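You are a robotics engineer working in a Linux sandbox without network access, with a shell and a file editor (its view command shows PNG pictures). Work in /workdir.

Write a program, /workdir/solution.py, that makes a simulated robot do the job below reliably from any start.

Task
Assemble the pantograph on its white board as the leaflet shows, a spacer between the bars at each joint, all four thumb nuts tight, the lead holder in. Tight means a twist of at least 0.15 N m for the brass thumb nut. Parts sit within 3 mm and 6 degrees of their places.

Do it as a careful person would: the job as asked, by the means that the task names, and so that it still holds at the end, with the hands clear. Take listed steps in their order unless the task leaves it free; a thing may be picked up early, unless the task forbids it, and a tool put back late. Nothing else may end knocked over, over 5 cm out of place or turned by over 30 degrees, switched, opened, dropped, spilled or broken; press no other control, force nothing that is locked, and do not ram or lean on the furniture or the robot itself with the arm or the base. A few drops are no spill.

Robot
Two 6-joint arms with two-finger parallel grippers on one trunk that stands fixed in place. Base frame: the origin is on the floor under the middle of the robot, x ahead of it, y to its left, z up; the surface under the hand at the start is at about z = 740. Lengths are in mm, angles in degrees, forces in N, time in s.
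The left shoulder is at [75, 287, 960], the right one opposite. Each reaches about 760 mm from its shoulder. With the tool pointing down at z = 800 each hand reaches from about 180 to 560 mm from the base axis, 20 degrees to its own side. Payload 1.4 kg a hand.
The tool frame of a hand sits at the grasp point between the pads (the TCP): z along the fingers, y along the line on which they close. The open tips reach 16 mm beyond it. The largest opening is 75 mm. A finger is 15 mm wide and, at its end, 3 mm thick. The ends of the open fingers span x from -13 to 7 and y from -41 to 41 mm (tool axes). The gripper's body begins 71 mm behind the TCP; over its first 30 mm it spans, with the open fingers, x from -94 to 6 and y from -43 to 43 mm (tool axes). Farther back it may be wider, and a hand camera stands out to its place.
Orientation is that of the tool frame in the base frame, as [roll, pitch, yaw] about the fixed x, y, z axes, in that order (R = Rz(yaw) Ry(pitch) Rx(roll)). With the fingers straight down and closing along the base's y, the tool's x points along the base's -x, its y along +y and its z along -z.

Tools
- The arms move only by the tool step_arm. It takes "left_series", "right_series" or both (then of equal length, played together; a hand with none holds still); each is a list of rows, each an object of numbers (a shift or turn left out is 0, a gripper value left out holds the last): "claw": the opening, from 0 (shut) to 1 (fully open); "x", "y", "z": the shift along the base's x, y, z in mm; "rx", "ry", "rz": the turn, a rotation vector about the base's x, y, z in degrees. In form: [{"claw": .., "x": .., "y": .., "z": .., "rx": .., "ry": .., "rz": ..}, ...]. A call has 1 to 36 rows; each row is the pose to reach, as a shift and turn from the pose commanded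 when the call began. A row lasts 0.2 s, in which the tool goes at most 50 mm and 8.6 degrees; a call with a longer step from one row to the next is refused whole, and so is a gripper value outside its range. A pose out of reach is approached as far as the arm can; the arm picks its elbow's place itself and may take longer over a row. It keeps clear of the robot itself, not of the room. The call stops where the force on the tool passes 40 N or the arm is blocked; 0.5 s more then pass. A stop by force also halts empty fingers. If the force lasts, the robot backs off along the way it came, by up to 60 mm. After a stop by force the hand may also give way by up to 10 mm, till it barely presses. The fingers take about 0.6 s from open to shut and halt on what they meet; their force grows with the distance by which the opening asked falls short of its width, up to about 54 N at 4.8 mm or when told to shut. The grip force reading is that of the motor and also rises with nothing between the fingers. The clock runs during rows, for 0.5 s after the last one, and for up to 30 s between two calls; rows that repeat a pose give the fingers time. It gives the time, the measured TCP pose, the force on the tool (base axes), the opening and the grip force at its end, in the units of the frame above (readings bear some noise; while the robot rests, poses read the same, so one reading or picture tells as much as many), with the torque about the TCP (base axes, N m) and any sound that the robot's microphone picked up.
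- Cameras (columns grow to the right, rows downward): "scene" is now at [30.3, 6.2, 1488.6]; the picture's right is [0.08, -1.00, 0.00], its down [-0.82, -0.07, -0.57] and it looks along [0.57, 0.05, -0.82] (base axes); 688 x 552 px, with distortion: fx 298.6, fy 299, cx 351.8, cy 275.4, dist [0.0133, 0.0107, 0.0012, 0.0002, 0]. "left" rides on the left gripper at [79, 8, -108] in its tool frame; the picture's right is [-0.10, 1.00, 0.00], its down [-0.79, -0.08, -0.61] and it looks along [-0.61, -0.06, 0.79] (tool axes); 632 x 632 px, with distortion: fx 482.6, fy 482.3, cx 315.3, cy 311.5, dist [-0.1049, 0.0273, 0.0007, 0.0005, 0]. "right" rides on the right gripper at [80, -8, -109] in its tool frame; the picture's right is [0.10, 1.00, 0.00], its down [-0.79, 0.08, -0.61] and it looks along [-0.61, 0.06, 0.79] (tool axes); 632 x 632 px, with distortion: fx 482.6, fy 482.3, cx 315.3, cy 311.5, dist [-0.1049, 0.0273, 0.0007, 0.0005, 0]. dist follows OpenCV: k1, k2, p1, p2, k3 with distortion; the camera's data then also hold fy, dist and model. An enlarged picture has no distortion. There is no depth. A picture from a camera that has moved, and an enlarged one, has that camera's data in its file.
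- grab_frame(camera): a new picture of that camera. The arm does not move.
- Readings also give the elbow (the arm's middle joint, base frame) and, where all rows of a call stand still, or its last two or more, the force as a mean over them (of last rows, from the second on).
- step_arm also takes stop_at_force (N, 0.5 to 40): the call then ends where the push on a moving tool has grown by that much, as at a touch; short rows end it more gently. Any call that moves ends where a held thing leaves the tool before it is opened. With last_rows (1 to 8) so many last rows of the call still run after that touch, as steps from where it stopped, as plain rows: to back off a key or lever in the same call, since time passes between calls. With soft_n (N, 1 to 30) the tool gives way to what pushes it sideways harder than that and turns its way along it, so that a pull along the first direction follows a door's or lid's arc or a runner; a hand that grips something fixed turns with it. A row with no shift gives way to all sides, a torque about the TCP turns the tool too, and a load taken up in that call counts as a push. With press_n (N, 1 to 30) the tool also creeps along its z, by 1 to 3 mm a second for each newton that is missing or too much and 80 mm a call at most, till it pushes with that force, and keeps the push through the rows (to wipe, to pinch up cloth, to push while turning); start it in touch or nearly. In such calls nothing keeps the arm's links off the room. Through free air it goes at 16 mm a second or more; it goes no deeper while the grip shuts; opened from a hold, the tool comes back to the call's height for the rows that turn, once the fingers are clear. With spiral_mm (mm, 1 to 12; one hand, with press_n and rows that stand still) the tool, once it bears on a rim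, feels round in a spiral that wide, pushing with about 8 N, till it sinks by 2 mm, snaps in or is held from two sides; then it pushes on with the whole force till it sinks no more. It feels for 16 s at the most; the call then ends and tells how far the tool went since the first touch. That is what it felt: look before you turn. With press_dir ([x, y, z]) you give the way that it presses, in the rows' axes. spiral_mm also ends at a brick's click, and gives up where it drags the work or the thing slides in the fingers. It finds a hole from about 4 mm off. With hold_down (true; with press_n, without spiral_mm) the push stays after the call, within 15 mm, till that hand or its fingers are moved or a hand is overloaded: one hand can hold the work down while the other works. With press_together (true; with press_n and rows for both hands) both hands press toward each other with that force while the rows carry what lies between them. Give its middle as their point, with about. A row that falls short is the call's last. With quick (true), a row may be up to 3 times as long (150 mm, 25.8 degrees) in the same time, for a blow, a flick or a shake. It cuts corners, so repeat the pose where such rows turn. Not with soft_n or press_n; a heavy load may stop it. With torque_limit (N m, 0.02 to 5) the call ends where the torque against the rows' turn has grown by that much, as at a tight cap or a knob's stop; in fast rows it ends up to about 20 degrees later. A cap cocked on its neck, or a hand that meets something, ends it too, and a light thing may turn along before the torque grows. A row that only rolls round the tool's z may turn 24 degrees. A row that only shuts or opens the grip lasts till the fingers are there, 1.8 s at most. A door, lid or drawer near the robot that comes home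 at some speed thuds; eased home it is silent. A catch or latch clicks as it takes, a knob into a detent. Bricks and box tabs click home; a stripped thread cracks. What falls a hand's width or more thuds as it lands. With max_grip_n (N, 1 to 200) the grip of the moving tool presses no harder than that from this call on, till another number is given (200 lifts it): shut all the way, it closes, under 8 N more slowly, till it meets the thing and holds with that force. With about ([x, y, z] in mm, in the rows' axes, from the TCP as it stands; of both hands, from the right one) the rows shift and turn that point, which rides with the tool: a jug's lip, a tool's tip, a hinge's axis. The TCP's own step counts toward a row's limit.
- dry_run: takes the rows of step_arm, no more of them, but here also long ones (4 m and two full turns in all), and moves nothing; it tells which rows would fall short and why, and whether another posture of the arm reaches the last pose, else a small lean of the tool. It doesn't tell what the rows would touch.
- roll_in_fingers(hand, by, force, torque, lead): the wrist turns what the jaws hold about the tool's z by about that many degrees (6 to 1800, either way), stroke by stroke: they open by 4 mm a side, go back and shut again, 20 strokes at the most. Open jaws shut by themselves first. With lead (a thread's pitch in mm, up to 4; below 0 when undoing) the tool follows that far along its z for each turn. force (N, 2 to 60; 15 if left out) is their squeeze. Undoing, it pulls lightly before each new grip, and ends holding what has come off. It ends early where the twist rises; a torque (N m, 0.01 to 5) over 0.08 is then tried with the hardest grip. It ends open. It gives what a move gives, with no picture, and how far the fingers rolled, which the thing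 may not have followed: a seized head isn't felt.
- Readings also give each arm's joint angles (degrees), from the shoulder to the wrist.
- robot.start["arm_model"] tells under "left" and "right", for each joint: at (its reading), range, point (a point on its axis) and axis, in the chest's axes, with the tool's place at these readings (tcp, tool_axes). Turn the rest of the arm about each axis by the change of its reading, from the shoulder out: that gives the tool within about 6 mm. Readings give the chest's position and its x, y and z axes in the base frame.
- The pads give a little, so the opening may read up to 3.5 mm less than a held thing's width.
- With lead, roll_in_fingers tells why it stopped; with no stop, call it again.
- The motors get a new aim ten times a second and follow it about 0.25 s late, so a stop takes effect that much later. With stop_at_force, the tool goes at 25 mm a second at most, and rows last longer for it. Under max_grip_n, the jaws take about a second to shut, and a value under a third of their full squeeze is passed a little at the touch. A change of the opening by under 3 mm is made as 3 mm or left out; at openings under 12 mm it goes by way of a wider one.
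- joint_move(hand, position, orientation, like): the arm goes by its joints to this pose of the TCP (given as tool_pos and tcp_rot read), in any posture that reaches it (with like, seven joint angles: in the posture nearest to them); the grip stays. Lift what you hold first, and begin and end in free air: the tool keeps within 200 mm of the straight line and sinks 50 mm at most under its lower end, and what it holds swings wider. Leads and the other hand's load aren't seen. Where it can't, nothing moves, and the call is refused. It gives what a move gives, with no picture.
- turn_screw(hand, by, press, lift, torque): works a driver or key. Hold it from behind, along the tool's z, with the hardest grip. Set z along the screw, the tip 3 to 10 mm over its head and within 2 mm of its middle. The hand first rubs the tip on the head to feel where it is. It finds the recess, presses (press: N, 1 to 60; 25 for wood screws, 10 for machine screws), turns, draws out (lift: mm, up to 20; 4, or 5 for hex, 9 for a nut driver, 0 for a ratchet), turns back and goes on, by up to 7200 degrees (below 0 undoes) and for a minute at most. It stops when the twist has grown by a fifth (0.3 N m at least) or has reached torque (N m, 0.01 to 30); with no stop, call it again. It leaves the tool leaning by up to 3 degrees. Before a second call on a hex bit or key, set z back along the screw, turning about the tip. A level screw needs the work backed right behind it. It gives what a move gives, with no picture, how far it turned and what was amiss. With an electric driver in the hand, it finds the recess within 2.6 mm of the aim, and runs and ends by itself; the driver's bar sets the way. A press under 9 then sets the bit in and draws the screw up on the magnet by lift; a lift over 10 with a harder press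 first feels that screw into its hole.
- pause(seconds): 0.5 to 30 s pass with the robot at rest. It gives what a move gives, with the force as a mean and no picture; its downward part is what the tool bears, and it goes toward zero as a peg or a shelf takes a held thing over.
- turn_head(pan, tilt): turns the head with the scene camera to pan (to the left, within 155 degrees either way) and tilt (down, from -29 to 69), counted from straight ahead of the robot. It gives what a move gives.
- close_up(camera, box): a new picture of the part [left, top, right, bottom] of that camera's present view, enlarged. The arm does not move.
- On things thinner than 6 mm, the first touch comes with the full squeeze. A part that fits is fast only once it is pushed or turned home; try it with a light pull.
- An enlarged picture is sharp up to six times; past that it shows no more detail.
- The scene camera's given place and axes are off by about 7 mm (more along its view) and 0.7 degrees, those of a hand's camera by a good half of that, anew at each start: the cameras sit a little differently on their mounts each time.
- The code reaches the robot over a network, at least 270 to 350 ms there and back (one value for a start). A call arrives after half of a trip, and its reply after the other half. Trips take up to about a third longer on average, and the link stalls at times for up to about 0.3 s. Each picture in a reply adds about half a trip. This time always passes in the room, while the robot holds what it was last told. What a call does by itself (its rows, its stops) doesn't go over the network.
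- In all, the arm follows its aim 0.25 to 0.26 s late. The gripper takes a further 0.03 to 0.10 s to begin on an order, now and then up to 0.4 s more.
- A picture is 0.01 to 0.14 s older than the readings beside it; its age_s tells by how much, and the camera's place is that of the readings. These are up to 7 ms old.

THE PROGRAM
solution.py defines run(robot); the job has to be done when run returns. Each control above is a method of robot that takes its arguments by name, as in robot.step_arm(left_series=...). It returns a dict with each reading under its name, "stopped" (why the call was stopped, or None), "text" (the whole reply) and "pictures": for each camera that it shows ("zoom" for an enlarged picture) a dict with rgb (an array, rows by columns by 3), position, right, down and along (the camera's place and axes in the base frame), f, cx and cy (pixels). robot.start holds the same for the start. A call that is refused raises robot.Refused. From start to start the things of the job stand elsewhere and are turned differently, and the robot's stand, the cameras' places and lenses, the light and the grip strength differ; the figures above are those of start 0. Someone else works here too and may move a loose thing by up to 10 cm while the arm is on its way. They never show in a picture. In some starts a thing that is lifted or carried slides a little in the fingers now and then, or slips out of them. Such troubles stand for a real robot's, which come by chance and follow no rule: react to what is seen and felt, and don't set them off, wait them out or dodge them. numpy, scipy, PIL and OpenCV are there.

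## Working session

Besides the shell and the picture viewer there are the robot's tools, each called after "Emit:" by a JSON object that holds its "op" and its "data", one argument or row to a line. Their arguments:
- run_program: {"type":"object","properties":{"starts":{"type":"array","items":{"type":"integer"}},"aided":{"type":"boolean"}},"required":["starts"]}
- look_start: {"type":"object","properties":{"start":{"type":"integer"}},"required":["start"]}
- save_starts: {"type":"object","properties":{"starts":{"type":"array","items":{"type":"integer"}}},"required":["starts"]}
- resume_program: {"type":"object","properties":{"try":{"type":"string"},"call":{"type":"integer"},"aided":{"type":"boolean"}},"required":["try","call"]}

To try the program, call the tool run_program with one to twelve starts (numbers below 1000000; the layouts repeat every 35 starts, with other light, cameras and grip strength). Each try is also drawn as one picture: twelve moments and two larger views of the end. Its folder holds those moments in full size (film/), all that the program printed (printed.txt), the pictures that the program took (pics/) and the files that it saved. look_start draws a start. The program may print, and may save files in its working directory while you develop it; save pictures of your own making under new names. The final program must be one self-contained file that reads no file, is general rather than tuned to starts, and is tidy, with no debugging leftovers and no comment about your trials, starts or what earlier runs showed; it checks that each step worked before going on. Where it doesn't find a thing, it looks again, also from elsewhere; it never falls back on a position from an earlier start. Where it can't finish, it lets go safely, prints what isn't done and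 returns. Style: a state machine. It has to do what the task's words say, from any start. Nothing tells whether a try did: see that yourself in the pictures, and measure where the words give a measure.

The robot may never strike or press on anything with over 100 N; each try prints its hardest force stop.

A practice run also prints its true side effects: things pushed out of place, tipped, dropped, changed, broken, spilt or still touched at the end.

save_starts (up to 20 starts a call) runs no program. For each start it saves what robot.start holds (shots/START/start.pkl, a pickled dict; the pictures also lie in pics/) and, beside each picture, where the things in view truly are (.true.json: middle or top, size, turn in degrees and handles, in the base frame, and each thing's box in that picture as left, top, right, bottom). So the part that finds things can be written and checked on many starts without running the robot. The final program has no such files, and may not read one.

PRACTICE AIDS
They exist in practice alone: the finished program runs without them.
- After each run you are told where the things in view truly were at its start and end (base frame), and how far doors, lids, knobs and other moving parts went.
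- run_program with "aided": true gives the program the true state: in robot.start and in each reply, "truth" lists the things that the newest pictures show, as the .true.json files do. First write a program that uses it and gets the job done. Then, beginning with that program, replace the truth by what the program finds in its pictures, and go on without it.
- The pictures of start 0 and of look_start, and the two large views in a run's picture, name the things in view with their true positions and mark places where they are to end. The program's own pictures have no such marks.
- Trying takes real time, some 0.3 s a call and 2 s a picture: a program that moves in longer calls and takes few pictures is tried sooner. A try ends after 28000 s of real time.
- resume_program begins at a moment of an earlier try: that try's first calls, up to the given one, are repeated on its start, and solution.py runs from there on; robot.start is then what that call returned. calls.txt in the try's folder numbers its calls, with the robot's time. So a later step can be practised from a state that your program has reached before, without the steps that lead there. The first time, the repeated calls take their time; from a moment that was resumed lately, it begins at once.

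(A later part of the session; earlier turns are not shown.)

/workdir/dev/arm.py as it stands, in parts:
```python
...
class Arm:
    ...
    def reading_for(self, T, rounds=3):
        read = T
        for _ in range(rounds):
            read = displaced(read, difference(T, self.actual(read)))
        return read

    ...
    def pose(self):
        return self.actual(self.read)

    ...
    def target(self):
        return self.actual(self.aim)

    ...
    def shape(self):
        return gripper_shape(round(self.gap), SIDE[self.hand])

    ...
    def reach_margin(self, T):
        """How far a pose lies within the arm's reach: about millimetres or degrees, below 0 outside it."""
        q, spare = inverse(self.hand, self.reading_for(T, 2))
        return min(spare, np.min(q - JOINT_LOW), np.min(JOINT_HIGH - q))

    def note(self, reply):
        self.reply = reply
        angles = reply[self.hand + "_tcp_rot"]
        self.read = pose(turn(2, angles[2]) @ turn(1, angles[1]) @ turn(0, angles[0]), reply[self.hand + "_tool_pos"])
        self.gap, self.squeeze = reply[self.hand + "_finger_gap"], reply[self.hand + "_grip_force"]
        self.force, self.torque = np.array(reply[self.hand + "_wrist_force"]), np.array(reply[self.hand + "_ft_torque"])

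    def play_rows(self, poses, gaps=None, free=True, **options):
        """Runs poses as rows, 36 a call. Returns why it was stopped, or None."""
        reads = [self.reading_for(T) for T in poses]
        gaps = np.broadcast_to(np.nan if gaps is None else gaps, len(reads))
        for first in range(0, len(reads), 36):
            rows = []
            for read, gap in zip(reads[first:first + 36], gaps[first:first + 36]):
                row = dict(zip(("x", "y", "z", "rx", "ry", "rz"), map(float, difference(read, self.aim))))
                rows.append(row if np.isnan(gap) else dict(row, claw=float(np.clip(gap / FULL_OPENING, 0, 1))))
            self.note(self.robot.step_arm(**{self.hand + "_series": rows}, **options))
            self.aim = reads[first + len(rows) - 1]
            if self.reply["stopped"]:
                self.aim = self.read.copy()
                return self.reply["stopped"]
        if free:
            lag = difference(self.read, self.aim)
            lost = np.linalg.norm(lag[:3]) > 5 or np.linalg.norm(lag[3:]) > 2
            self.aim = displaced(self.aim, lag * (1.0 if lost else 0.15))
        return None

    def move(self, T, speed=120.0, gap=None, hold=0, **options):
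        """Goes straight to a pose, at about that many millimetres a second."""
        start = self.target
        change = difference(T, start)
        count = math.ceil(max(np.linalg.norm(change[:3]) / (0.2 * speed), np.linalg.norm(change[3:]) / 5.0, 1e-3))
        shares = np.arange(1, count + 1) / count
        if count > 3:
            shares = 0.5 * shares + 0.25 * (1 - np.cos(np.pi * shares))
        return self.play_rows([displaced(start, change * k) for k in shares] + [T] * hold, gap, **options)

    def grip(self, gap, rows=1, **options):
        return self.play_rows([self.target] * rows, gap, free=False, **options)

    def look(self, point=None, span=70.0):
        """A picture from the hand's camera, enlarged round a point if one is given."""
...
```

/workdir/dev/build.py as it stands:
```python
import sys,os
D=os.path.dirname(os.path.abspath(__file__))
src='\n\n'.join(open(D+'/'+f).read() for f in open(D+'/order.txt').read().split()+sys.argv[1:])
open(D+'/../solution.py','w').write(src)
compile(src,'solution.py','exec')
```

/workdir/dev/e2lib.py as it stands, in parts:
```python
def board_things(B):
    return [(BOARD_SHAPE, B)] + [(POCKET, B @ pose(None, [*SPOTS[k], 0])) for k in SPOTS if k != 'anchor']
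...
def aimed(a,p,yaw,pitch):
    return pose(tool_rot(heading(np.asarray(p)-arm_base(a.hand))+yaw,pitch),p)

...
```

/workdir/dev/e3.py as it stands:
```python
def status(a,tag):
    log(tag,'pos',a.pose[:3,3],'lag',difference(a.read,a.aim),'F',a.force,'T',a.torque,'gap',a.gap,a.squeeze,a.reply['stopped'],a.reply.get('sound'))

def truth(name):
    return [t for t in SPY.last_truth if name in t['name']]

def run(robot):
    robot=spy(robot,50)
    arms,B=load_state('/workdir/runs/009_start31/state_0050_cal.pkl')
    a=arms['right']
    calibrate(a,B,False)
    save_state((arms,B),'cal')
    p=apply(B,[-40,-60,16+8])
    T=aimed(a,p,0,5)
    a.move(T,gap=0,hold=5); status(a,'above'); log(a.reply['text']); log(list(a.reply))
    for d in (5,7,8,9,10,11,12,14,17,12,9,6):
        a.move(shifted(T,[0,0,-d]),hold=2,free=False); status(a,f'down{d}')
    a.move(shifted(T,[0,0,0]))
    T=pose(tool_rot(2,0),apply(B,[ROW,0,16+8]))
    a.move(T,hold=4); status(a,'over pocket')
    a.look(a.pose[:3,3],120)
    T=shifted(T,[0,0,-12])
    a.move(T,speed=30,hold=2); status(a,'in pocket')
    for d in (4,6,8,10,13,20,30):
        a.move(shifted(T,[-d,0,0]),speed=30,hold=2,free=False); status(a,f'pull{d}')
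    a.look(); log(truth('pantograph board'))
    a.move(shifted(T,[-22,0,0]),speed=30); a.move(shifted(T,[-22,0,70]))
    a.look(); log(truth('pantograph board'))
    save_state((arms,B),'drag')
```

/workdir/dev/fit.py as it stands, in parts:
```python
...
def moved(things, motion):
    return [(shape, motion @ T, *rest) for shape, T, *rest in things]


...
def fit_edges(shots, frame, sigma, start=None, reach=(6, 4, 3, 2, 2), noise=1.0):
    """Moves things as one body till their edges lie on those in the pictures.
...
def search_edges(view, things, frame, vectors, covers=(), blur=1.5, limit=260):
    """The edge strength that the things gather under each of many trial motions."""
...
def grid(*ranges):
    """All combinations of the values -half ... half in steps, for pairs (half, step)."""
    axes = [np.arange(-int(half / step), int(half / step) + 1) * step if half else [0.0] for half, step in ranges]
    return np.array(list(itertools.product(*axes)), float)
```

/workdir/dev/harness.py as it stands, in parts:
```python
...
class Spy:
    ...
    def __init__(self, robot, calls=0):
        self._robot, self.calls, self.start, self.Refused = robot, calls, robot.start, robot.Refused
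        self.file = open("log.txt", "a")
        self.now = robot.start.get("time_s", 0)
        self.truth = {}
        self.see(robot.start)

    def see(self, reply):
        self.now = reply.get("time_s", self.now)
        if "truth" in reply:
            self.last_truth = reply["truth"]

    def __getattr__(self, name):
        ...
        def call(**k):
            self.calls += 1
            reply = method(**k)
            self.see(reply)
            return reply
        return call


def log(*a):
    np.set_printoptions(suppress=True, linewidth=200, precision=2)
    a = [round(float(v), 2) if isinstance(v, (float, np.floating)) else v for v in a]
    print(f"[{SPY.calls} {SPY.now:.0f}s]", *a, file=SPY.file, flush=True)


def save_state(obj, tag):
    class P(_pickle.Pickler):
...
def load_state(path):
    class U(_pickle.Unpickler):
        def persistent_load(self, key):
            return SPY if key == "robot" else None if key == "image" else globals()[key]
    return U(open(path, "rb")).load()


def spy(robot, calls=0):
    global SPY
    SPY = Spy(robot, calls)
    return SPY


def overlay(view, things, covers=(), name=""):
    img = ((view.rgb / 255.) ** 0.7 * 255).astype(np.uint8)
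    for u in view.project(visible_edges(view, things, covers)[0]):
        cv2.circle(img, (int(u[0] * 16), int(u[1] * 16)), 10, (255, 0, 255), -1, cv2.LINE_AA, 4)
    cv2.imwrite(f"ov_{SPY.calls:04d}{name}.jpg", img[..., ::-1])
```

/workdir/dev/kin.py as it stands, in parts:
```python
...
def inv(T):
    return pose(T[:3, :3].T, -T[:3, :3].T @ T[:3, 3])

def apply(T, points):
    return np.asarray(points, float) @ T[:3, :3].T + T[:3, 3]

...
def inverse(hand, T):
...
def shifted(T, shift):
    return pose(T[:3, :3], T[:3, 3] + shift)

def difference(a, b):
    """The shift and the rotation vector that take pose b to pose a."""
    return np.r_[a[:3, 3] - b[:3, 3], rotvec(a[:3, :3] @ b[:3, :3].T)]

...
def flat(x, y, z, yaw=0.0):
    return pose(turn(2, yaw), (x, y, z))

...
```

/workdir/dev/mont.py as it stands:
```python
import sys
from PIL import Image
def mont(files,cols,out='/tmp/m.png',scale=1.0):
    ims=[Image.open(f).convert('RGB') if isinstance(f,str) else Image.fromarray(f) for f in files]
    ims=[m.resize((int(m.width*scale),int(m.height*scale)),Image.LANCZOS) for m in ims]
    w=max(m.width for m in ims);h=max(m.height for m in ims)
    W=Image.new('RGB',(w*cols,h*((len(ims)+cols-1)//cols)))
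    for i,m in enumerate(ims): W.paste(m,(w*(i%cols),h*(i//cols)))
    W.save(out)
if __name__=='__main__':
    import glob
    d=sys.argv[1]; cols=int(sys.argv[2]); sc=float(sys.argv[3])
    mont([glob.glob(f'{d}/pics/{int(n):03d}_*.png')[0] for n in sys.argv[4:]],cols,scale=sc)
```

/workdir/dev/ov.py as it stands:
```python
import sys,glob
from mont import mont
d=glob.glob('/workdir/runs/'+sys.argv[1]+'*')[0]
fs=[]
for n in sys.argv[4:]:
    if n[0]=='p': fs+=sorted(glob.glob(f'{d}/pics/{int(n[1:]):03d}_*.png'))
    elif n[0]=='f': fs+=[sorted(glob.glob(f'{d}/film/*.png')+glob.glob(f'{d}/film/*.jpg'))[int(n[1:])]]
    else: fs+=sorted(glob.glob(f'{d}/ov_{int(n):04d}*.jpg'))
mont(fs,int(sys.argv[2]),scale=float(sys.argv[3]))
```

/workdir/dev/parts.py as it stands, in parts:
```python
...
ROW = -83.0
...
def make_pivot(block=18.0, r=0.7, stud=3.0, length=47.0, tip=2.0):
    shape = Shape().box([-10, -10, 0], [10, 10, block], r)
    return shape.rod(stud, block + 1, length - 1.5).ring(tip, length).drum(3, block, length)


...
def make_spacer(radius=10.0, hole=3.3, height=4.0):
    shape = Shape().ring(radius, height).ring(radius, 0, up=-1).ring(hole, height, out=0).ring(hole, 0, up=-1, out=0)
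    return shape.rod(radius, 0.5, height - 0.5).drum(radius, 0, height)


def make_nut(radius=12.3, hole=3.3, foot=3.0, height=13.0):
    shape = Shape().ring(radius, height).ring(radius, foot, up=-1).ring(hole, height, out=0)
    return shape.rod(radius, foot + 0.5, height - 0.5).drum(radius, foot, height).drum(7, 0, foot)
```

```bash
cd /workdir/dev; python3 - <<'E'
s=open('arm.py').read()
a=s.index("        if free:\n            lag"); b=s.index("        return None\n\n    def move")
s=s[:a]+s[b:]
s=s.replace("def play_rows(self, poses, gaps=None, free=True, **options):","def play_rows(self, poses, gaps=None, **options):").replace("gap, free=False, **options","gap, **options")
s=s.replace('''    def grip(self''','''    def resync(self, T):
        """Goes to a nearby pose in free air by an absolute order, so that the aim is known again."""
        read = self.reading_for(T)
        angles = Rotation.from_matrix(read[:3, :3]).as_euler("xyz", degrees=True)
        self.note(self.robot.joint_move(hand=self.hand, position=read[:3, 3].tolist(), orientation=angles.tolist(),
                                        like=list(self.reply[self.hand + "_joint angles"])))
        self.aim = read

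    def grip(self''')
open('arm.py','w').write(s)
s=open('e3.py').read()
open('e2lib.py','a').write(s[:s.index('def run(')].replace("a.reply.get('sound'))","[l for l in a.reply['text'].split('\\n') if not l.startswith(('left','right','chest','head','time'))])")+'''
PIVOT,SPACER,NUT=make_pivot(),make_spacer(),make_nut()

def find(a,shape,T,sigma,span=70,search=None,others=(),tag=''):
    v=a.look(apply(T,shape.solids[0][1]),span)
    cov=[a.cover]+list(others)
    G=grid((6,0.5),(6,0.5),(0,1),(0,1),(0,1),(0,1)) if search is None else search
    s=search_edges(v,[(shape,T)],T,G,cov,blur=2.5)
    f=fit_edges([(v,[(shape,T)],cov)],T,np.array(sigma,float),start=G[s.argmax()],reach=(8,6,4,3,2,2))
    log('find',tag,f.vector,f.spread,f.support,f.count)
    overlay(v,[(shape,f.motion@T)],cov)
    return f.motion@T

def settle(a,T,tol=0.4,n=5):
    a.move(T,speed=40,hold=2)
    out=[]
    for _ in range(n):
        e=difference(a.pose,T); out.append(e[:3])
        if np.linalg.norm(e[:3])<tol: break
        a.play_rows([T]*2)
    log('settle',*out)

def gripped_at(a,point,yaw,pitch,tool):
    T=aimed(a,point,yaw,pitch)
    return shifted(T,-T[:3,:3]@np.array(tool,float))

def pick(a,shape,P,height,tool,gap,pitch,sigma,name):
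    T=gripped_at(a,apply(P,[0,0,height]),0,pitch,tool)
    a.move(shifted(a.target,[0,0,max(0,880-a.target[2,3])]))
    a.move(shifted(T,[0,0,880-T[2,3]]),gap=gap)
    a.move(shifted(T,[0,0,32]),hold=2)
    P=find(a,shape,P,sigma,tag=name)
    T=gripped_at(a,apply(P,[0,0,height]),0,pitch,tool)
    a.move(T,speed=50); settle(a,T,0.6)
    P=find(a,shape,P,sigma,span=55,tag=name+' near')
    a.grip(0,1); status(a,'shut')
    H=inv(a.pose)@P
    a.move(shifted(T,[0,0,40]),speed=60,hold=1); status(a,'lifted')
    P=find(a,shape,a.pose@H,[2,2,1,3,3,sigma[5]],span=55,search=grid((2,0.4),(2,0.4),(0,1),(0,1),(0,1),(0,1)),tag=name+' held')
    H2=inv(a.pose)@P
    log('held',H2[:3,3],difference(H2,H))
    a.move(shifted(T,[0,0,880-T[2,3]]))
    return H2

def fix(a,things):
    v=a.look()
    cov=[a.cover]+things[1]
    F=pose(v.camera[:3,:3],a.pose[:3,3])
    f=fit_edges([(v,things[0],cov)],F,np.array([1.5,1.5,1.5,.3,.3,.3]),reach=(10,8,6,4,3,2,2))
    T=inv(f.motion)@a.pose
    log('fix',difference(T,a.pose),f.spread,f.support,f.count)
    overlay(v,moved(things[0],f.motion),cov)
    a.play=a.play+difference(T,a.pose)
''')
E
cat > e4.py <<'E'
def run(robot):
    robot=spy(robot,66)
    arms,B=load_state('/workdir/runs/010_start31/state_0066_cal.pkl')
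    a=arms['right']
    a.resync(shifted(a.target,[0,0,20])); status(a,'resync')
    a.play_rows([a.target]*3); status(a,'resync2')
    H=pick(a,PIVOT,flat(414,-168,749,128),31,(0,0,8),26,15,[4,4,1,0.01,0.01,4],'pivot')
    goal=B@flat(ROW,0,-6)
    cands=[goal@flat(0,0,0,k*90) for k in range(4)]
    goal=max(cands,key=lambda g:a.reach_margin(g@inv(H))-0.5*abs(inverse('right',g@inv(H))[0][5]))
    T=goal@inv(H)
    a.move(shifted(T,[0,0,880-T[2,3]])); a.move(shifted(T,[0,0,24]),hold=3)
    fix(a,(board_things(B),[(PIVOT,a.pose@H,1.0)]))
    settle(a,shifted(T,[0,0,9]))
    fix(a,(board_things(B),[(PIVOT,a.pose@H,1.0)]))
    P=find(a,PIVOT,a.pose@H,[1,1,1,2,2,2],span=55,search=np.zeros((1,6)),tag='over')
    H=inv(a.pose)@P; T=goal@inv(H)
    settle(a,shifted(T,[0,0,8]))
    save_state((arms,B,H,goal),'over')
    for d in (5,2,-1,-4):
        a.move(shifted(T,[0,0,d]),speed=8); status(a,f'down{d}'); log(difference(a.pose@H,goal))
    P=find(a,PIVOT,a.pose@H,[1,1,1,2,2,2],span=55,search=np.zeros((1,6)),tag='in')
    a.move(shifted(T,[0,0,0]),speed=8)
    a.grip(26,2); a.move(shifted(T,[0,0,45]),speed=60)
    P=find(a,PIVOT,goal,[1,1,1,2,2,2],span=70,search=np.zeros((1,6)),tag='left'); log(truth('black'))
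    save_state((arms,B,goal),'pivot')
    a.play[:]=0
    H=pick(a,SPACER,flat(378,-125,757),2,(1,0,11),34,15,[4,4,1,0.01,0.01,0.01],'spacer')
    tip=apply(goal,[0,0,47])
    T=max([flat(*tip,y)@inv(H) for y in range(0,360,10)],key=lambda T:a.reach_margin(T)-0.5*abs(inverse('right',T)[0][5]))
    a.move(shifted(T,[0,0,880-T[2,3]])); a.move(shifted(T,[0,0,10]),hold=3)
    fix(a,(board_things(B)+[(PIVOT,goal)],[(SPACER,a.pose@H,1.0)]))
    settle(a,shifted(T,[0,0,3]))
    P=find(a,PIVOT,goal,[1,1,.3,.01,.01,2],span=70,search=np.zeros((1,6)),others=[(SPACER,a.pose@H,1.0)],tag='stud')
    T=shifted(T,P[:3,3]-goal[:3,3])
    settle(a,shifted(T,[0,0,2]))
    for d in (-1,-4,-8,-16):
        a.move(shifted(T,[0,0,d]),speed=8); status(a,f'down{d}'); log(difference(a.pose,T))
    a.look(a.pose[:3,3],70)
    a.grip(34,2); a.move(shifted(T,[0,0,25]),speed=60); a.look(apply(goal,[0,0,25]),70); log(truth('spacer'))
    save_state((arms,B,goal),'spacer')
    a.play[:]=0
    H=pick(a,NUT,flat(298,-125,749),8.5,(0.5,0,12),38,0,[4,4,1,0.01,0.01,0.01],'nut')
    T=max([flat(*tip,y)@inv(H) for y in range(0,360,10)],key=lambda T:a.reach_margin(T)-0.5*abs(inverse('right',T)[0][5]))
    a.move(shifted(T,[0,0,880-T[2,3]])); a.move(shifted(T,[0,0,10]),hold=3)
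    fix(a,(board_things(B)+[(PIVOT,goal)],[(NUT,a.pose@H,1.0)]))
    settle(a,shifted(T,[0,0,3]))
    P=find(a,PIVOT,goal,[1,1,.3,.01,.01,2],span=70,search=np.zeros((1,6)),others=[(NUT,a.pose@H,1.0)],tag='stud')
    T=shifted(T,P[:3,3]-goal[:3,3])
    settle(a,shifted(T,[0,0,2]))
    save_state((arms,B,goal,H,T),'nutover')
    for d in (-1,-3,-5,-8):
        a.move(shifted(T,[0,0,d]),speed=8); status(a,f'down{d}'); log(difference(a.pose,T))
    a.look(a.pose[:3,3],70); log(truth('nut'))
    save_state((arms,B,goal,H,T),'nut')
E
python3 build.py harness.py e2lib.py e4.py; cd ..; ls runs/010*/*.pkl
```

```text
runs/010_start31/state_0066_cal.pkl
runs/010_start31/state_0094_drag.pkl
```

Emit:
{"op": "resume_program", "data": {
  "try": "010_start31",
  "call": 66,
  "aided": true
}}

```text
start 31: the program crashed; ended at 153 s after 1 calls; force stops 0; side effects: none; picture: runs/011_start31/film.png
truly, at the start (base frame, mm): pantograph board middle [428.0, 90.0, 763.0], turned -88.0 degrees; long brown bar middle [403.0, 375.0, 764.0], turned 0.0 degrees; short pale bar middle [403.0, 435.0, 764.0], turned 0.0 degrees; long blue bar middle [403.0, 493.0, 764.0], turned 0.0 degrees; short pale bar middle [403.0, 317.0, 764.0], turned 0.0 degrees; black pivot middle [257.0, -288.0, 772.0], turned 164.0 degrees; white spacer middle [378.0, -125.0, 759.0], turned -90.0 degrees; black pivot middle [414.0, -168.0, 772.0], turned 128.0 degrees; white spacer middle [378.0, -180.0, 759.0], turned -90.0 degrees; black pivot middle [483.0, -102.0, 772.0], turned 136.0 degrees; white spacer middle [378.0, -235.0, 759.0], turned -90.0 degrees; red tracer pivot middle [513.0, -197.0, 772.0], turned 107.0 degrees; white spacer middle [378.0, -290.0, 759.0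], turned -90.0 degrees; green pencil socket middle [541.0, -270.0, 769.0], turned -135.0 degrees; orange lead holder middle [521.0, -235.0, 803.0], turned -90.0 degrees; brass thumb nut middle [298.0, -125.0, 755.0], turned -90.0 degrees
truly, at the end (base frame, mm): pantograph board middle [428.0, 90.0, 763.0], turned -88.0 degrees; long brown bar middle [403.0, 375.0, 764.0], turned 0.0 degrees; short pale bar middle [403.0, 435.0, 764.0], turned 0.0 degrees; long blue bar middle [403.0, 493.0, 764.0], turned 0.0 degrees; short pale bar middle [403.0, 317.0, 764.0], turned 0.0 degrees; white spacer middle [378.0, -290.0, 759.0], turned -90.0 degrees; green pencil socket middle [541.0, -270.0, 769.0], turned -135.0 degrees; orange lead holder middle [521.0, -235.0, 803.0], turned -90.0 degrees; brass thumb nut middle [298.0, -125.0, 755.0], turned -90.0 degrees; brass thumb nut middle [298.0, -290.0, 755.0], turned -90.0 degrees; pantograph leaflet middle [685.0, 71.0, 873.0], turned -89.0 degrees; pivot board middle [403.0, -215.0, 765.0], turned -90.0 degrees; bar board middle [403.0, 405.0, 750.0], turned -90.0 degrees
Traceback (most recent call last):
  File "solution.py", line 815, in run
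    a.resync(shifted(a.target,[0,0,20])); status(a,'resync')
    ~~~~~~~~^^^^^^^^^^^^^^^^^^^^^^^^^^^^
  File "solution.py", line 596, in resync
    self.note(self.robot.joint_move(hand=self.hand, position=read[:3, 3].tolist(), orientation=angles.tolist(),
              ~~~~~~~~~~~~~~~~~~~~~^^^^^^^^^^^^^^^^^^^^^^^^^^^^^^^^^^^^^^^^^^^^^^^^^^^^^^^^^^^^^^^^^^^^^^^^^^^^
  File "solution.py", line 646, in call
    reply = method(**k)
Refused: it found no way there; nothing moved
```

```bash
cd /workdir; d=$(ls -d runs/* | tail -1); echo $d; cat $d/log.txt | cut -c1-260; tail -3 $d/calls.txt; ls $d/*.pkl
```

```text
runs/011_start31
64 149.1 s grab_frame
65 152.3 s step_arm
66 152.7 s grab_framels: cannot access 'runs/011_start31/*.pkl': No such file or directory
```

```bash
cd /workdir/dev; python3 - <<'E'
s=open('arm.py').read()
a=s.index("    def resync(self"); b=s.index("    def grip(self")
s=s[:a]+'''    def resync(self):
        """Rests in free air, where the arm comes to its aim, and so learns what that aim is."""
        self.play_rows([self.target] * 10)
        self.aim = self.read.copy()

'''+s[b:]
open('arm.py','w').write(s)
s=open('e4.py').read()
s=s.replace("""    a.resync(shifted(a.target,[0,0,20])); status(a,'resync')
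    a.play_rows([a.target]*3); status(a,'resync2')
""","""    a.move(shifted(a.target,[0,0,20])); status(a,'moved')
    for _ in range(6): a.play_rows([a.target]*1); status(a,'hold')
    a.resync()
""")
open('e4.py','w').write(s)
E
python3 build.py harness.py e2lib.py e4.py; cd ..
```

```text
(no output)
```

Emit:
{"op": "resume_program", "data": {
  "try": "010_start31",
  "call": 66,
  "aided": true
}}

```text
start 31: the program ran to its end; ended at 328 s after 127 calls; force stops 1, the hardest at 40 N; side effects: pg nut0 is still touched; picture: runs/012_start31/film.png
truly, at the start (base frame, mm): pantograph board middle [428.0, 90.0, 763.0], turned -88.0 degrees; long brown bar middle [403.0, 375.0, 764.0], turned 0.0 degrees; short pale bar middle [403.0, 435.0, 764.0], turned 0.0 degrees; long blue bar middle [403.0, 493.0, 764.0], turned 0.0 degrees; short pale bar middle [403.0, 317.0, 764.0], turned 0.0 degrees; black pivot middle [257.0, -288.0, 772.0], turned 164.0 degrees; white spacer middle [378.0, -125.0, 759.0], turned -90.0 degrees; black pivot middle [414.0, -168.0, 772.0], turned 128.0 degrees; white spacer middle [378.0, -180.0, 759.0], turned -90.0 degrees; black pivot middle [483.0, -102.0, 772.0], turned 136.0 degrees; white spacer middle [378.0, -235.0, 759.0], turned -90.0 degrees; red tracer pivot middle [513.0, -197.0, 772.0], turned 107.0 degrees; white spacer middle [378.0, -290.0, 759.0], turned -90.0 degrees; green pencil socket middle [541.0, -270.0, 769.0], turned -135.0 degrees; orange lead holder middle [521.0, -235.0, 803.0], turned -90.0 degrees; brass thumb nut middle [298.0, -125.0, 755.0], turned -90.0 degrees
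truly, at the end (base frame, mm): pantograph board middle [428.0, 90.0, 763.0], turned -88.0 degrees; long brown bar middle [403.0, 375.0, 764.0], turned 0.0 degrees; short pale bar middle [403.0, 435.0, 764.0], turned 0.0 degrees; long blue bar middle [403.0, 493.0, 764.0], turned 0.0 degrees; short pale bar middle [403.0, 317.0, 764.0], turned 0.0 degrees; white spacer middle [378.0, -290.0, 759.0], turned -90.0 degrees; green pencil socket middle [541.0, -270.0, 769.0], turned -135.0 degrees; orange lead holder middle [521.0, -236.0, 803.0], turned -90.0 degrees; brass thumb nut middle [341.0, 65.0, 797.0], turned -72.0 degrees; brass thumb nut middle [298.0, -290.0, 755.0], turned -90.0 degrees; pivot board middle [403.0, -215.0, 765.0], turned -90.0 degrees; pantograph leaflet middle [685.0, 71.0, 873.0], turned -89.0 degrees; bar board middle [403.0, 405.0, 750.0], turned -90.0 degrees
```

```bash
cd /workdir; d=$(ls -d runs/* | tail -1); echo $d; cat $d/log.txt | cut -c1-220; tail -1 $d/calls.txt; ls $d/*.pkl
```

```text
runs/012_start31
[67 154s] moved pos [445.45  28.15 827.97] lag [ -2.32  -1.35 -14.08  -0.17   0.14   0.01] F [-0.6 -0.7 -0.2] T [ 0.06  0.   -0.03] gap 75.0 0.1 None []
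[68 155s] hold pos [445.45  28.14 828.07] lag [ -2.32  -1.35 -13.98  -0.17   0.14   0.01] F [-1.  -0.1 -0.2] T [ 0.05 -0.04  0.  ] gap 75.0 0.1 None []
[69 156s] hold pos [445.45  28.14 828.17] lag [ -2.32  -1.35 -13.88  -0.17   0.14   0.01] F [-0.6 -0.1 -0.4] T [ 0.04 -0.03 -0.03] gap 75.0 0.1 None []
[70 157s] hold pos [445.53  28.13 828.27] lag [ -2.22  -1.35 -13.78  -0.17   0.14   0.01] F [-0.1  0.  -0.6] T [ 0.05  0.   -0.01] gap 75.0 0.0 None []
[71 158s] hold pos [445.53  28.13 828.36] lag [ -2.22  -1.35 -13.68  -0.17   0.14   0.01] F [-0.6 -0.3 -0.9] T [ 0.04 -0.02  0.03] gap 75.0 0.1 None []
[72 159s] hold pos [445.51  28.21 828.46] lag [ -2.22  -1.25 -13.58  -0.17   0.14   0.01] F [-0.7 -0.6 -0.6] T [0.03 0.   0.01] gap 75.0 0.1 None []
[73 161s] hold pos [445.5   28.21 828.55] lag [ -2.22  -1.25 -13.48  -0.17   0.14   0.01] F [-0.6  0.  -0.5] T [ 0.03 -0.01  0.02] gap 75.0 0.0 None []
[78 170s] find pivot [-0.17  0.54 -3.66 -0.    0.   -0.74] [0.03 0.12 0.15 0.01 0.01 0.11] 0.5 419
[85 180s] settle [ -3.03  -2.04 -24.76] [ -3.03  -2.04 -24.66] [ -3.03  -2.04 -24.66] [ -2.93  -2.04 -24.66] [ -2.93  -2.04 -24.66]
[86 180s] find pivot near [-0.08  2.08 -2.47 -0.    0.   -3.86] [0.03 0.1  0.1  0.01 0.01 0.12] 0.57 360
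[87 182s] shut pos [ 410.21 -169.17  762.06] lag [0. 0. 0. 0. 0. 0.] F [0.  2.7 9. ] T [-0.32 -0.02 -0.03] gap 28.5 2.3 stopped in row 1 (right hand): the force on the tool passed its limit at 40 N (the readings are from
[88 184s] lifted pos [ 409.95 -170.67  819.76] lag [-1.81 -1.5  -4.35 -0.37  0.31  0.07] F [ 0.   0.2 -1. ] T [ 0.02  0.   -0.01] gap 20.2 0.0 None ['stops so far: 1, the hardest at 40 N']
[89 184s] find pivot held [ 2.3  -1.79 -0.27  1.39 -0.64  1.01] [0.18 0.38 0.42 0.4  0.34 0.59] 0.07 264
[89 184s] held [ 2.47  1.88 19.26] [-1.02  3.26  0.33 -0.59  1.54 -0.91]
[93 192s] fix [-0.07 -1.04  0.42 -0.   -0.08 -0.03] [0.05 0.06 0.1  0.03 0.03 0.04] 1.0 486
[99 201s] settle [-0.46 -2.41 -1.37] [-0.46 -2.41 -1.47] [-0.56 -2.41 -1.57] [-0.56 -2.51 -1.57] [-0.56 -2.51 -1.55]
[100 201s] fix [-0.05 -0.15 -0.22 -0.01  0.02 -0.01] [0.07 0.1  0.13 0.05 0.05 0.07] 0.98 338
[101 201s] find over [ 0.08  0.06  0.27 -1.44 -0.11 -0.08] [0.11 0.23 0.25 0.17 0.25 0.31] 0.32 272
[107 210s] settle [-0.4  -1.82 -1.9 ] [-0.4  -1.82 -1.9 ] [-0.4  -1.72 -1.9 ] [-0.4  -1.72 -1.9 ] [-0.4  -1.72 -1.9 ]
[108 211s] down5 pos [345.52  81.86 769.39] lag [-0.78 -2.36 -0.63 -0.44 -0.16  0.23] F [-0.3 -2.5  2.7] T [-0.01  0.02  0.  ] gap 20.2 0.1 None ['stops so far: 1, the hardest at 40 N']
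[108 211s] [-0.75 -2.48  4.4  -0.43 -0.15  0.25]
[109 212s] down2 pos [345.03  81.66 768.89] lag [-1.26 -2.59  1.86 -0.44 -0.16  0.23] F [-0.1 -1.   7. ] T [-0.06 -0.02 -0.02] gap 20.2 0.0 None ['stops so far: 1, the hardest at 40 N']
[109 212s] [-1.24 -2.69  3.9  -0.43 -0.15  0.25]
[110 214s] down-1 pos [344.85  81.84 768.09] lag [-1.43 -2.43  4.04 -0.66 -0.22  0.2 ] F [-1.9 -3.3 10.9] T [-0.03 -0.06 -0.06] gap 20.2 0.1 None ['stops so far: 1, the hardest at 40 N']
[110 214s] [-1.4  -2.58  3.09 -0.65 -0.21  0.22]
[111 215s] down-4 pos [344.85  81.64 767.49] lag [-1.4  -2.67  6.43 -0.66 -0.22  0.2 ] F [-0.7 -1.7 14.6] T [-0.13 -0.04 -0.02] gap 20.0 0.0 None ['stops so far: 1, the hardest at 40 N']
[111 215s] [-1.4  -2.78  2.49 -0.65 -0.21  0.22]
[112 215s] find in [-0.   -0.19  0.05  0.33  0.87 -0.49] [0.11 0.27 0.3  0.39 0.17 0.51] 0.16 280
[116 220s] find left [ 0.57 -0.13 -0.8   0.88 -1.88  1.06] [0.03 0.32 0.45 0.58 0.15 0.2 ] 0.17 440
[116 220s] []
[120 228s] find spacer [-0.19  0.24 -3.3  -0.    0.   -0.  ] [0.09 0.06 0.13 0.01 0.01 0.01] 0.99 236
[127 238s] settle [-1.84 -1.3  -2.69] [-1.84 -1.3  -2.69] [-1.84 -1.3  -2.69] [-1.74 -1.11 -2.8 ] [-1.74 -1.11 -2.8 ]
[128 238s] find spacer near [ 0.16  0.82 -0.83 -0.    0.   -0.  ] [0.08 0.06 0.09 0.01 0.01 0.01] 0.97 236
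[129 240s] shut pos [ 374.33 -126.38  763.91] lag [-1.85 -0.69 -2.71 -0.35  0.23  0.45] F [-1.4 -0.5 -0.3] T [-0.01 -0.03 -0.01] gap 18.8 54.3 None ['stops so far: 1, the hardest at 40 N']
[130 242s] lifted pos [ 374.15 -127.73  802.57] lag [-2.03 -2.08 -4.04 -0.43  0.18  0.32] F [ 0.2  0.7 -1.5] T [0.01 0.01 0.  ] gap 18.8 54.5 None ['stops so far: 1, the hardest at 40 N']
[131 242s] find spacer held [ 0.07 -1.03  0.32 -0.01  0.34  0.  ] [0.22 0.16 0.23 0.18 0.2  0.01] 0.9 160
[131 242s] held [-0.85  0.07 10.97] [ 0.58 -0.31 -0.82 -0.09  0.34  0.03]
[135 250s] fix [ 0.11 -0.4   0.42  0.04 -0.05  0.06] [0.07 0.1  0.09 0.05 0.03 0.02] 0.71 846
[141 258s] settle [ 1.32 -0.11 -0.39] [ 1.32 -0.11 -0.49] [ 1.22 -0.11 -0.49] [ 1.22 -0.11 -0.59] [ 1.22 -0.21 -0.59]
[142 258s] find stud [-0.8  -0.77  0.07 -0.   -0.    0.01] [0.1  0.16 0.26 0.01 0.01 0.21] 0.13 378
[148 267s] settle [ 0.06 -1.11 -0.34] [ 0.16 -1.11 -0.34] [ 0.16 -1.11 -0.34] [ 0.16 -1.01 -0.34] [ 0.16 -1.01 -0.34]
[149 268s] down-1 pos [344.32  84.48 803.36] lag [ 0.89 -0.67  0.96  0.33 -0.19 -0.08] F [ 2.   2.5 -0.3] T [-0.02  0.   -0.01] gap 0.0 39.3 None ['stops so far: 1, the hardest at 40 N']
[149 268s] [ 0.87 -0.63 -0.08  0.33 -0.19 -0.08]
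[150 269s] down-4 pos [344.06  84.44 799.97] lag [ 0.62 -0.71  0.55  0.25 -0.12 -0.08] F [1.7 2.  0.6] T [-0.02  0.04 -0.02] gap 0.0 40.0 None ['stops so far: 1, the hardest at 40 N']
[150 269s] [ 0.6  -0.67 -3.48  0.25 -0.13 -0.08]
[151 271s] down-8 pos [343.61  84.69 796.03] lag [ 0.16 -0.45  0.63  0.19 -0.2  -0.12] F [0.9 1.  0.6] T [-0.01  0.03  0.  ] gap 0.0 39.7 None ['stops so far: 1, the hardest at 40 N']
[151 271s] [ 0.16 -0.42 -7.41  0.18 -0.2  -0.11]
[152 273s] down-16 pos [343.67  83.92 788.23] lag [ 0.24 -1.24  0.79  0.11 -0.13 -0.12] F [ 1.8  1.3 -0.4] T [-0.04  0.03  0.  ] gap 0.0 40.0 None ['stops so far: 1, the hardest at 40 N']
[152 273s] [  0.22  -1.19 -15.21   0.11  -0.13  -0.11]
[156 277s] [{'name': 'white spacer', 'centre': [378.0, -290.0, 759.0], 'size': [20.0, 20.0, 4.0], 'yaw': -90.0, 'tilt': 0, 'foot_top_z': [757.0, 761.0]}]
[160 283s] find nut [-0.9   0.08 -1.31  0.    0.    0.  ] [0.04 0.04 0.12 0.01 0.01 0.01] 0.83 298
[167 294s] settle [-0.59 -0.04  1.57] [-0.59 -0.04  1.57] [-0.59 -0.14  1.47] [-0.69 -0.14  1.47] [-0.69 -0.13  1.49]
[168 294s] find nut near [-0.17  0.82 -1.01 -0.    0.   -0.  ] [0.04 0.04 0.08 0.01 0.01 0.01] 0.77 299
[169 296s] shut pos [ 297.31 -124.65  769.89] lag [-0.18 -0.05  1.65  0.21  0.16  0.11] F [-2.1 -1.4 -0.3] T [ 0.    0.   -0.02] gap 23.2 54.2 None ['stops so far: 1, the hardest at 40 N']
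[170 298s] lifted pos [ 297.1  -124.41  807.54] lag [-0.41  0.21 -0.67  0.21  0.16  0.21] F [ 0.8  0.3 -0.5] T [ 0.   -0.04 -0.05] gap 23.2 54.2 None ['stops so far: 1, the hardest at 40 N']
[171 298s] find nut held [ 1.97  0.06 -1.47  1.63 -0.77  0.  ] [0.09 0.09 0.15 0.21 0.21 0.01] 0.86 200
[171 298s] held [-1.18  0.26 24.81] [-1.16 -0.3   1.6  -0.89 -1.47 -0.09]
[175 305s] fix [ 1.44  0.18 -0.84  0.06 -0.1   0.01] [0.1  0.18 0.14 0.08 0.05 0.03] 0.87 411
[181 313s] settle [ -5.99 -22.46   0.47] [ -5.99 -22.46   0.37] [ -5.99 -22.46   0.37] [ -5.99 -22.46   0.37] [ -5.99 -22.46   0.37]
[182 313s] find stud [-0.21 -1.33  0.06  0.   -0.    0.  ] [0.06 0.14 0.29 0.01 0.01 0.21] 0.62 63
[188 322s] settle [ -5.83 -22.15   0.93] [ -5.83 -22.06   0.93] [ -5.83 -22.06   0.93] [ -5.83 -22.06   0.93] [ -5.83 -22.06   0.93]
[189 323s] down-1 pos [339.31  65.81 817.13] lag [ -5.79 -23.4   -0.24   0.47  -0.29  -1.92] F [1.7 1.5 0.5] T [ 0.01  0.03 -0.03] gap 23.2 53.9 None ['stops so far: 1, the hardest at 40 N']
[189 323s] [ -5.6  -22.19  -0.76   0.46  -0.32  -1.92]
[190 324s] down-3 pos [338.73  65.4  815.27] lag [ -6.38 -23.83  -0.15   0.3   -0.18  -1.92] F [-3.2 -4.5 -0.3] T [ 0.03 -0.02  0.01] gap 23.2 53.8 None ['stops so far: 1, the hardest at 40 N']
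[190 324s] [ -6.17 -22.59  -2.63   0.3   -0.21  -1.92]
[191 326s] down-5 pos [339.54  65.77 813.44] lag [ -5.56 -23.46   0.04   0.38  -0.23  -2.02] F [-3.9 -5.1 -1. ] T [ 0.    0.01 -0.06] gap 23.2 54.3 None ['stops so far: 1, the hardest at 40 N']
[191 326s] [ -5.37 -22.22  -4.45   0.38  -0.27  -2.02]
[192 327s] down-8 pos [339.37  65.46 810.75] lag [ -5.73 -23.8    0.33   0.38  -0.23  -2.02] F [2.4 0.8 0.2] T [ 0.02  0.03 -0.02] gap 23.2 54.0 None ['stops so far: 1, the hardest at 40 N']
[192 327s] [ -5.54 -22.54  -7.15   0.38  -0.27  -2.02]
[193 327s] [{'name': 'brass thumb nut', 'centre': [341.0, 65.0, 797.0], 'size': [25.0, 25.0, 13.0], 'yaw': -72.0, 'tilt': 2, 'foot_top_z': [790.0, 804.0]}, {'name': 'brass thumb nut', 'centre': [298.0, -290.0, 755.0], 's
193 327.3 s close_up
runs/012_start31/state_0107_over.pkl
runs/012_start31/state_0116_pivot.pkl
runs/012_start31/state_0156_spacer.pkl
runs/012_start31/state_0188_nutover.pkl
runs/012_start31/state_0193_nut.pkl
```

```bash
cd /workdir/dev; python3 ov.py 012 4 0.6 78 86 120 128 131 160 171 182
```

```text
(no output)
```

View /tmp/m.png

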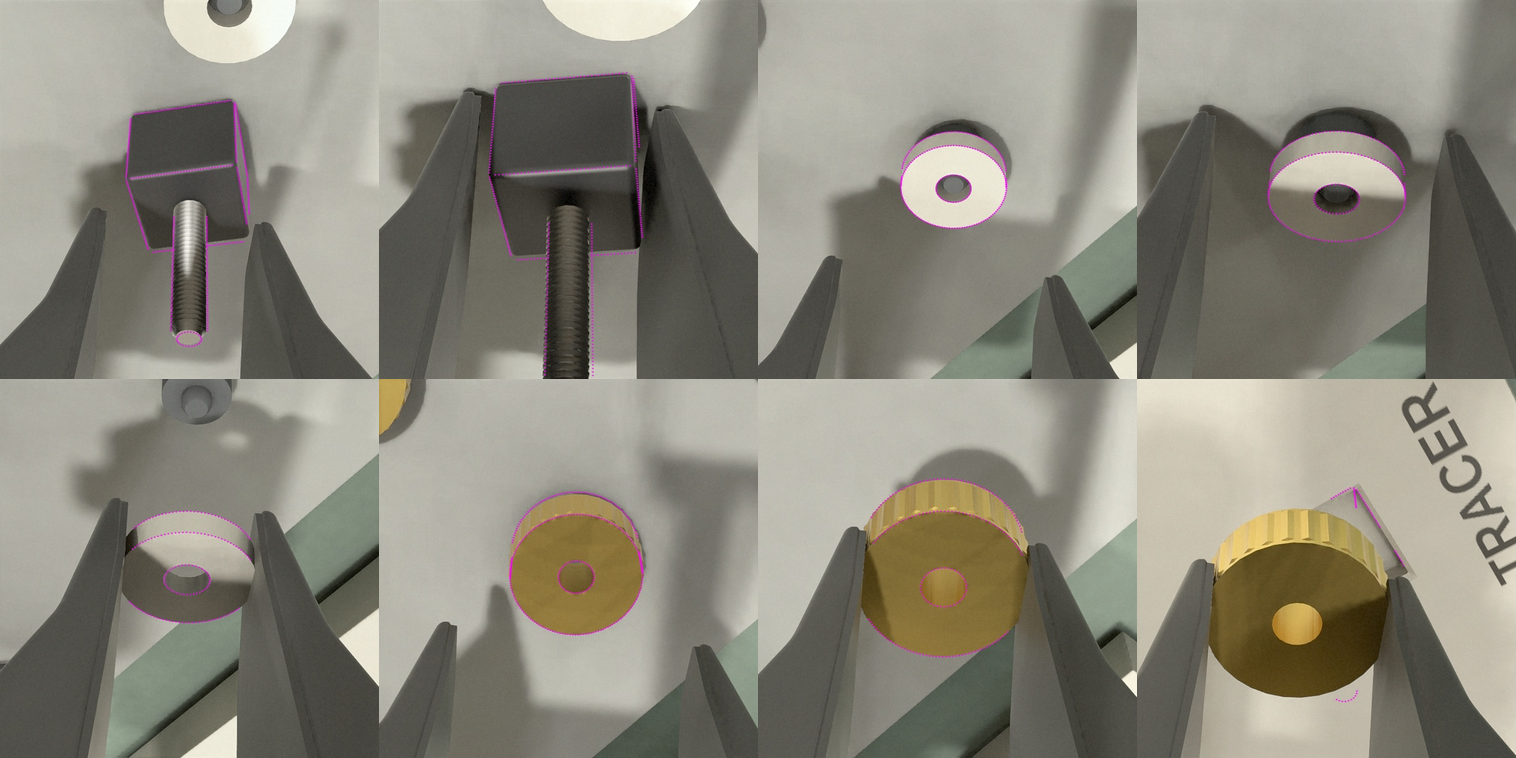

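View /tmp/m.png

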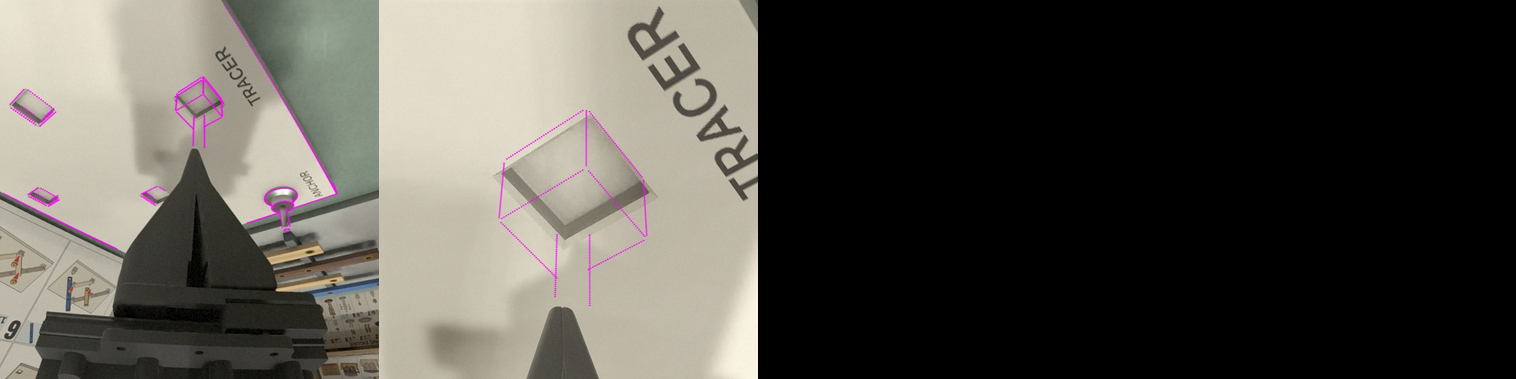

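```bash
cd /workdir/dev; python3 - <<'E'
s=open('harness.py').read()
s=s.replace('''            self.see(reply)
            return reply
''','''            self.see(reply)
            plain = ("time_s", "chest", "head pan") + tuple(h + k for h in ("left", "right") for k in (
                "_tool_pos", "_tcp_rot", "_wrist_force", "_mean force", "_ft_torque", "_finger_gap", "_grip_force", "_joint angles", "_elbow", " joints allow"))
            odd = [l for l in reply["text"].split("\\n") if l.strip() and not l.startswith(plain + ("stops so far",))] if name not in ("grab_frame", "close_up") else []
            if odd:
                log("TEXT", name, odd)
            hands = [h for h in ("left", "right") if h + "_series" in k or k.get("hand") == h]
            print(self.calls, self.now, name, {q: (len(v) if q.endswith("series") else v) for q, v in k.items()},
                  *[reply.get(h + q) for h in hands for q in ("_tool_pos", "_tcp_rot", "_wrist_force", "_ft_torque", "_finger_gap", "_grip_force")], file=self.raw, flush=True)
            return reply
''').replace('''        self.now = robot.start''','''        self.raw = open("raw.txt", "a")
        self.now = robot.start''')
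open('harness.py','w').write(s)
s=open('e2lib.py').read()
s=s.replace(",a.reply['stopped'],[l for l in a.reply['text'].split('\\n') if not l.startswith(('left','right','chest','head','time'))])",")")
open('e2lib.py','w').write(s)
E
cat > e5.py <<'E'
def run(robot):
    robot=spy(robot,66)
    arms,B=load_state('/workdir/runs/010_start31/state_0066_cal.pkl')
    a=arms['right']
    a.move(shifted(a.target,[0,0,20])); status(a,'moved'); log(list(a.reply))
    T=aimed(a,[400,-20,820],0,15)
    a.resync(); a.move(T); a.resync(); a.move(T,hold=8); status(a,'start')
    lag=lambda: difference(a.read,a.aim)[:3]
    rng=np.random.default_rng(0)
    for k in range(6):
        P=shifted(T,rng.normal(0,10,3)); out=[]
        a.move(P,speed=50,hold=1); out.append(lag())
        for _ in range(2): a.play_rows([P]*2); out.append(lag())
        a.play_rows([P]*10); out.append(lag())
        log('hold',*out)
    for k in range(5):
        P=shifted(T,rng.normal(0,10,3)); out=[]
        a.move(P,speed=50,hold=1); e=difference(a.pose,P)[:3]; out.append(e)
        for _ in range(3):
            a.play_rows([shifted(a.target,-e)]*2); e=difference(a.pose,P)[:3]; out.append(e)
        log('corr',*out)
    for speed in (2.5,8):
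        a.move(T,speed=50,hold=8); out=[lag()]
        for d in range(1,6):
            a.move(shifted(T,[0,0,-2*d]),speed=speed); out.append(lag())
        log('descend',speed,*out)
    for size in (0.3,0.7):
        a.move(T,speed=50,hold=8); out=[lag()]
        for d in (1,2,3,2,1):
            a.play_rows([shifted(T,[size*d,0,0])]*2); out.append(lag())
        log('steps',size,*out)
    log(a.reply['text'][:0]); a.move(shifted(T,[0,0,200])); status(a,'high'); log(list(a.reply))
E
python3 build.py harness.py e2lib.py e5.py; cd ..
```

```text
(no output)
```

Emit:
{"op": "resume_program", "data": {
  "try": "010_start31",
  "call": 66
}}

```text
start 31: the program ran to its end; ended at 277 s after 74 calls; force stops 0; side effects: none; picture: runs/013_start31/film.png
truly, at the start (base frame, mm): pantograph board middle [428.0, 90.0, 763.0], turned -88.0 degrees; long brown bar middle [403.0, 375.0, 764.0], turned 0.0 degrees; short pale bar middle [403.0, 435.0, 764.0], turned 0.0 degrees; long blue bar middle [403.0, 493.0, 764.0], turned 0.0 degrees; short pale bar middle [403.0, 317.0, 764.0], turned 0.0 degrees; black pivot middle [257.0, -288.0, 772.0], turned 164.0 degrees; white spacer middle [378.0, -125.0, 759.0], turned -90.0 degrees; black pivot middle [414.0, -168.0, 772.0], turned 128.0 degrees; white spacer middle [378.0, -180.0, 759.0], turned -90.0 degrees; black pivot middle [483.0, -102.0, 772.0], turned 136.0 degrees; white spacer middle [378.0, -235.0, 759.0], turned -90.0 degrees; red tracer pivot middle [513.0, -197.0, 772.0], turned 107.0 degrees; white spacer middle [378.0, -290.0, 759.0], turned -90.0 degrees; green pencil socket middle [541.0, -270.0, 769.0], turned -135.0 degrees; orange lead holder middle [521.0, -235.0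, 803.0], turned -90.0 degrees; brass thumb nut middle [298.0, -125.0, 755.0], turned -90.0 degrees
truly, at the end (base frame, mm): pantograph board middle [428.0, 90.0, 763.0], turned -88.0 degrees; long brown bar middle [403.0, 375.0, 764.0], turned 0.0 degrees; short pale bar middle [403.0, 435.0, 764.0], turned 0.0 degrees; long blue bar middle [403.0, 493.0, 764.0], turned 0.0 degrees; short pale bar middle [403.0, 317.0, 764.0], turned 0.0 degrees; black pivot middle [257.0, -288.0, 772.0], turned 164.0 degrees; white spacer middle [378.0, -125.0, 759.0], turned -90.0 degrees; black pivot middle [414.0, -168.0, 772.0], turned 128.0 degrees; white spacer middle [378.0, -180.0, 759.0], turned -90.0 degrees; black pivot middle [483.0, -102.0, 772.0], turned 136.0 degrees; white spacer middle [378.0, -235.0, 759.0], turned -90.0 degrees; red tracer pivot middle [513.0, -197.0, 772.0], turned 107.0 degrees; green pencil socket middle [541.0, -270.0, 769.0], turned -135.0 degrees; orange lead holder middle [521.0, -235.0, 803.0], turned -90.0 degrees; brass thumb nut middle [298.0, -125.0, 755.0], turned -90.0 degrees; brass thumb nut middle [298.0, -180.0, 755.0], turned -90.0 degrees
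```

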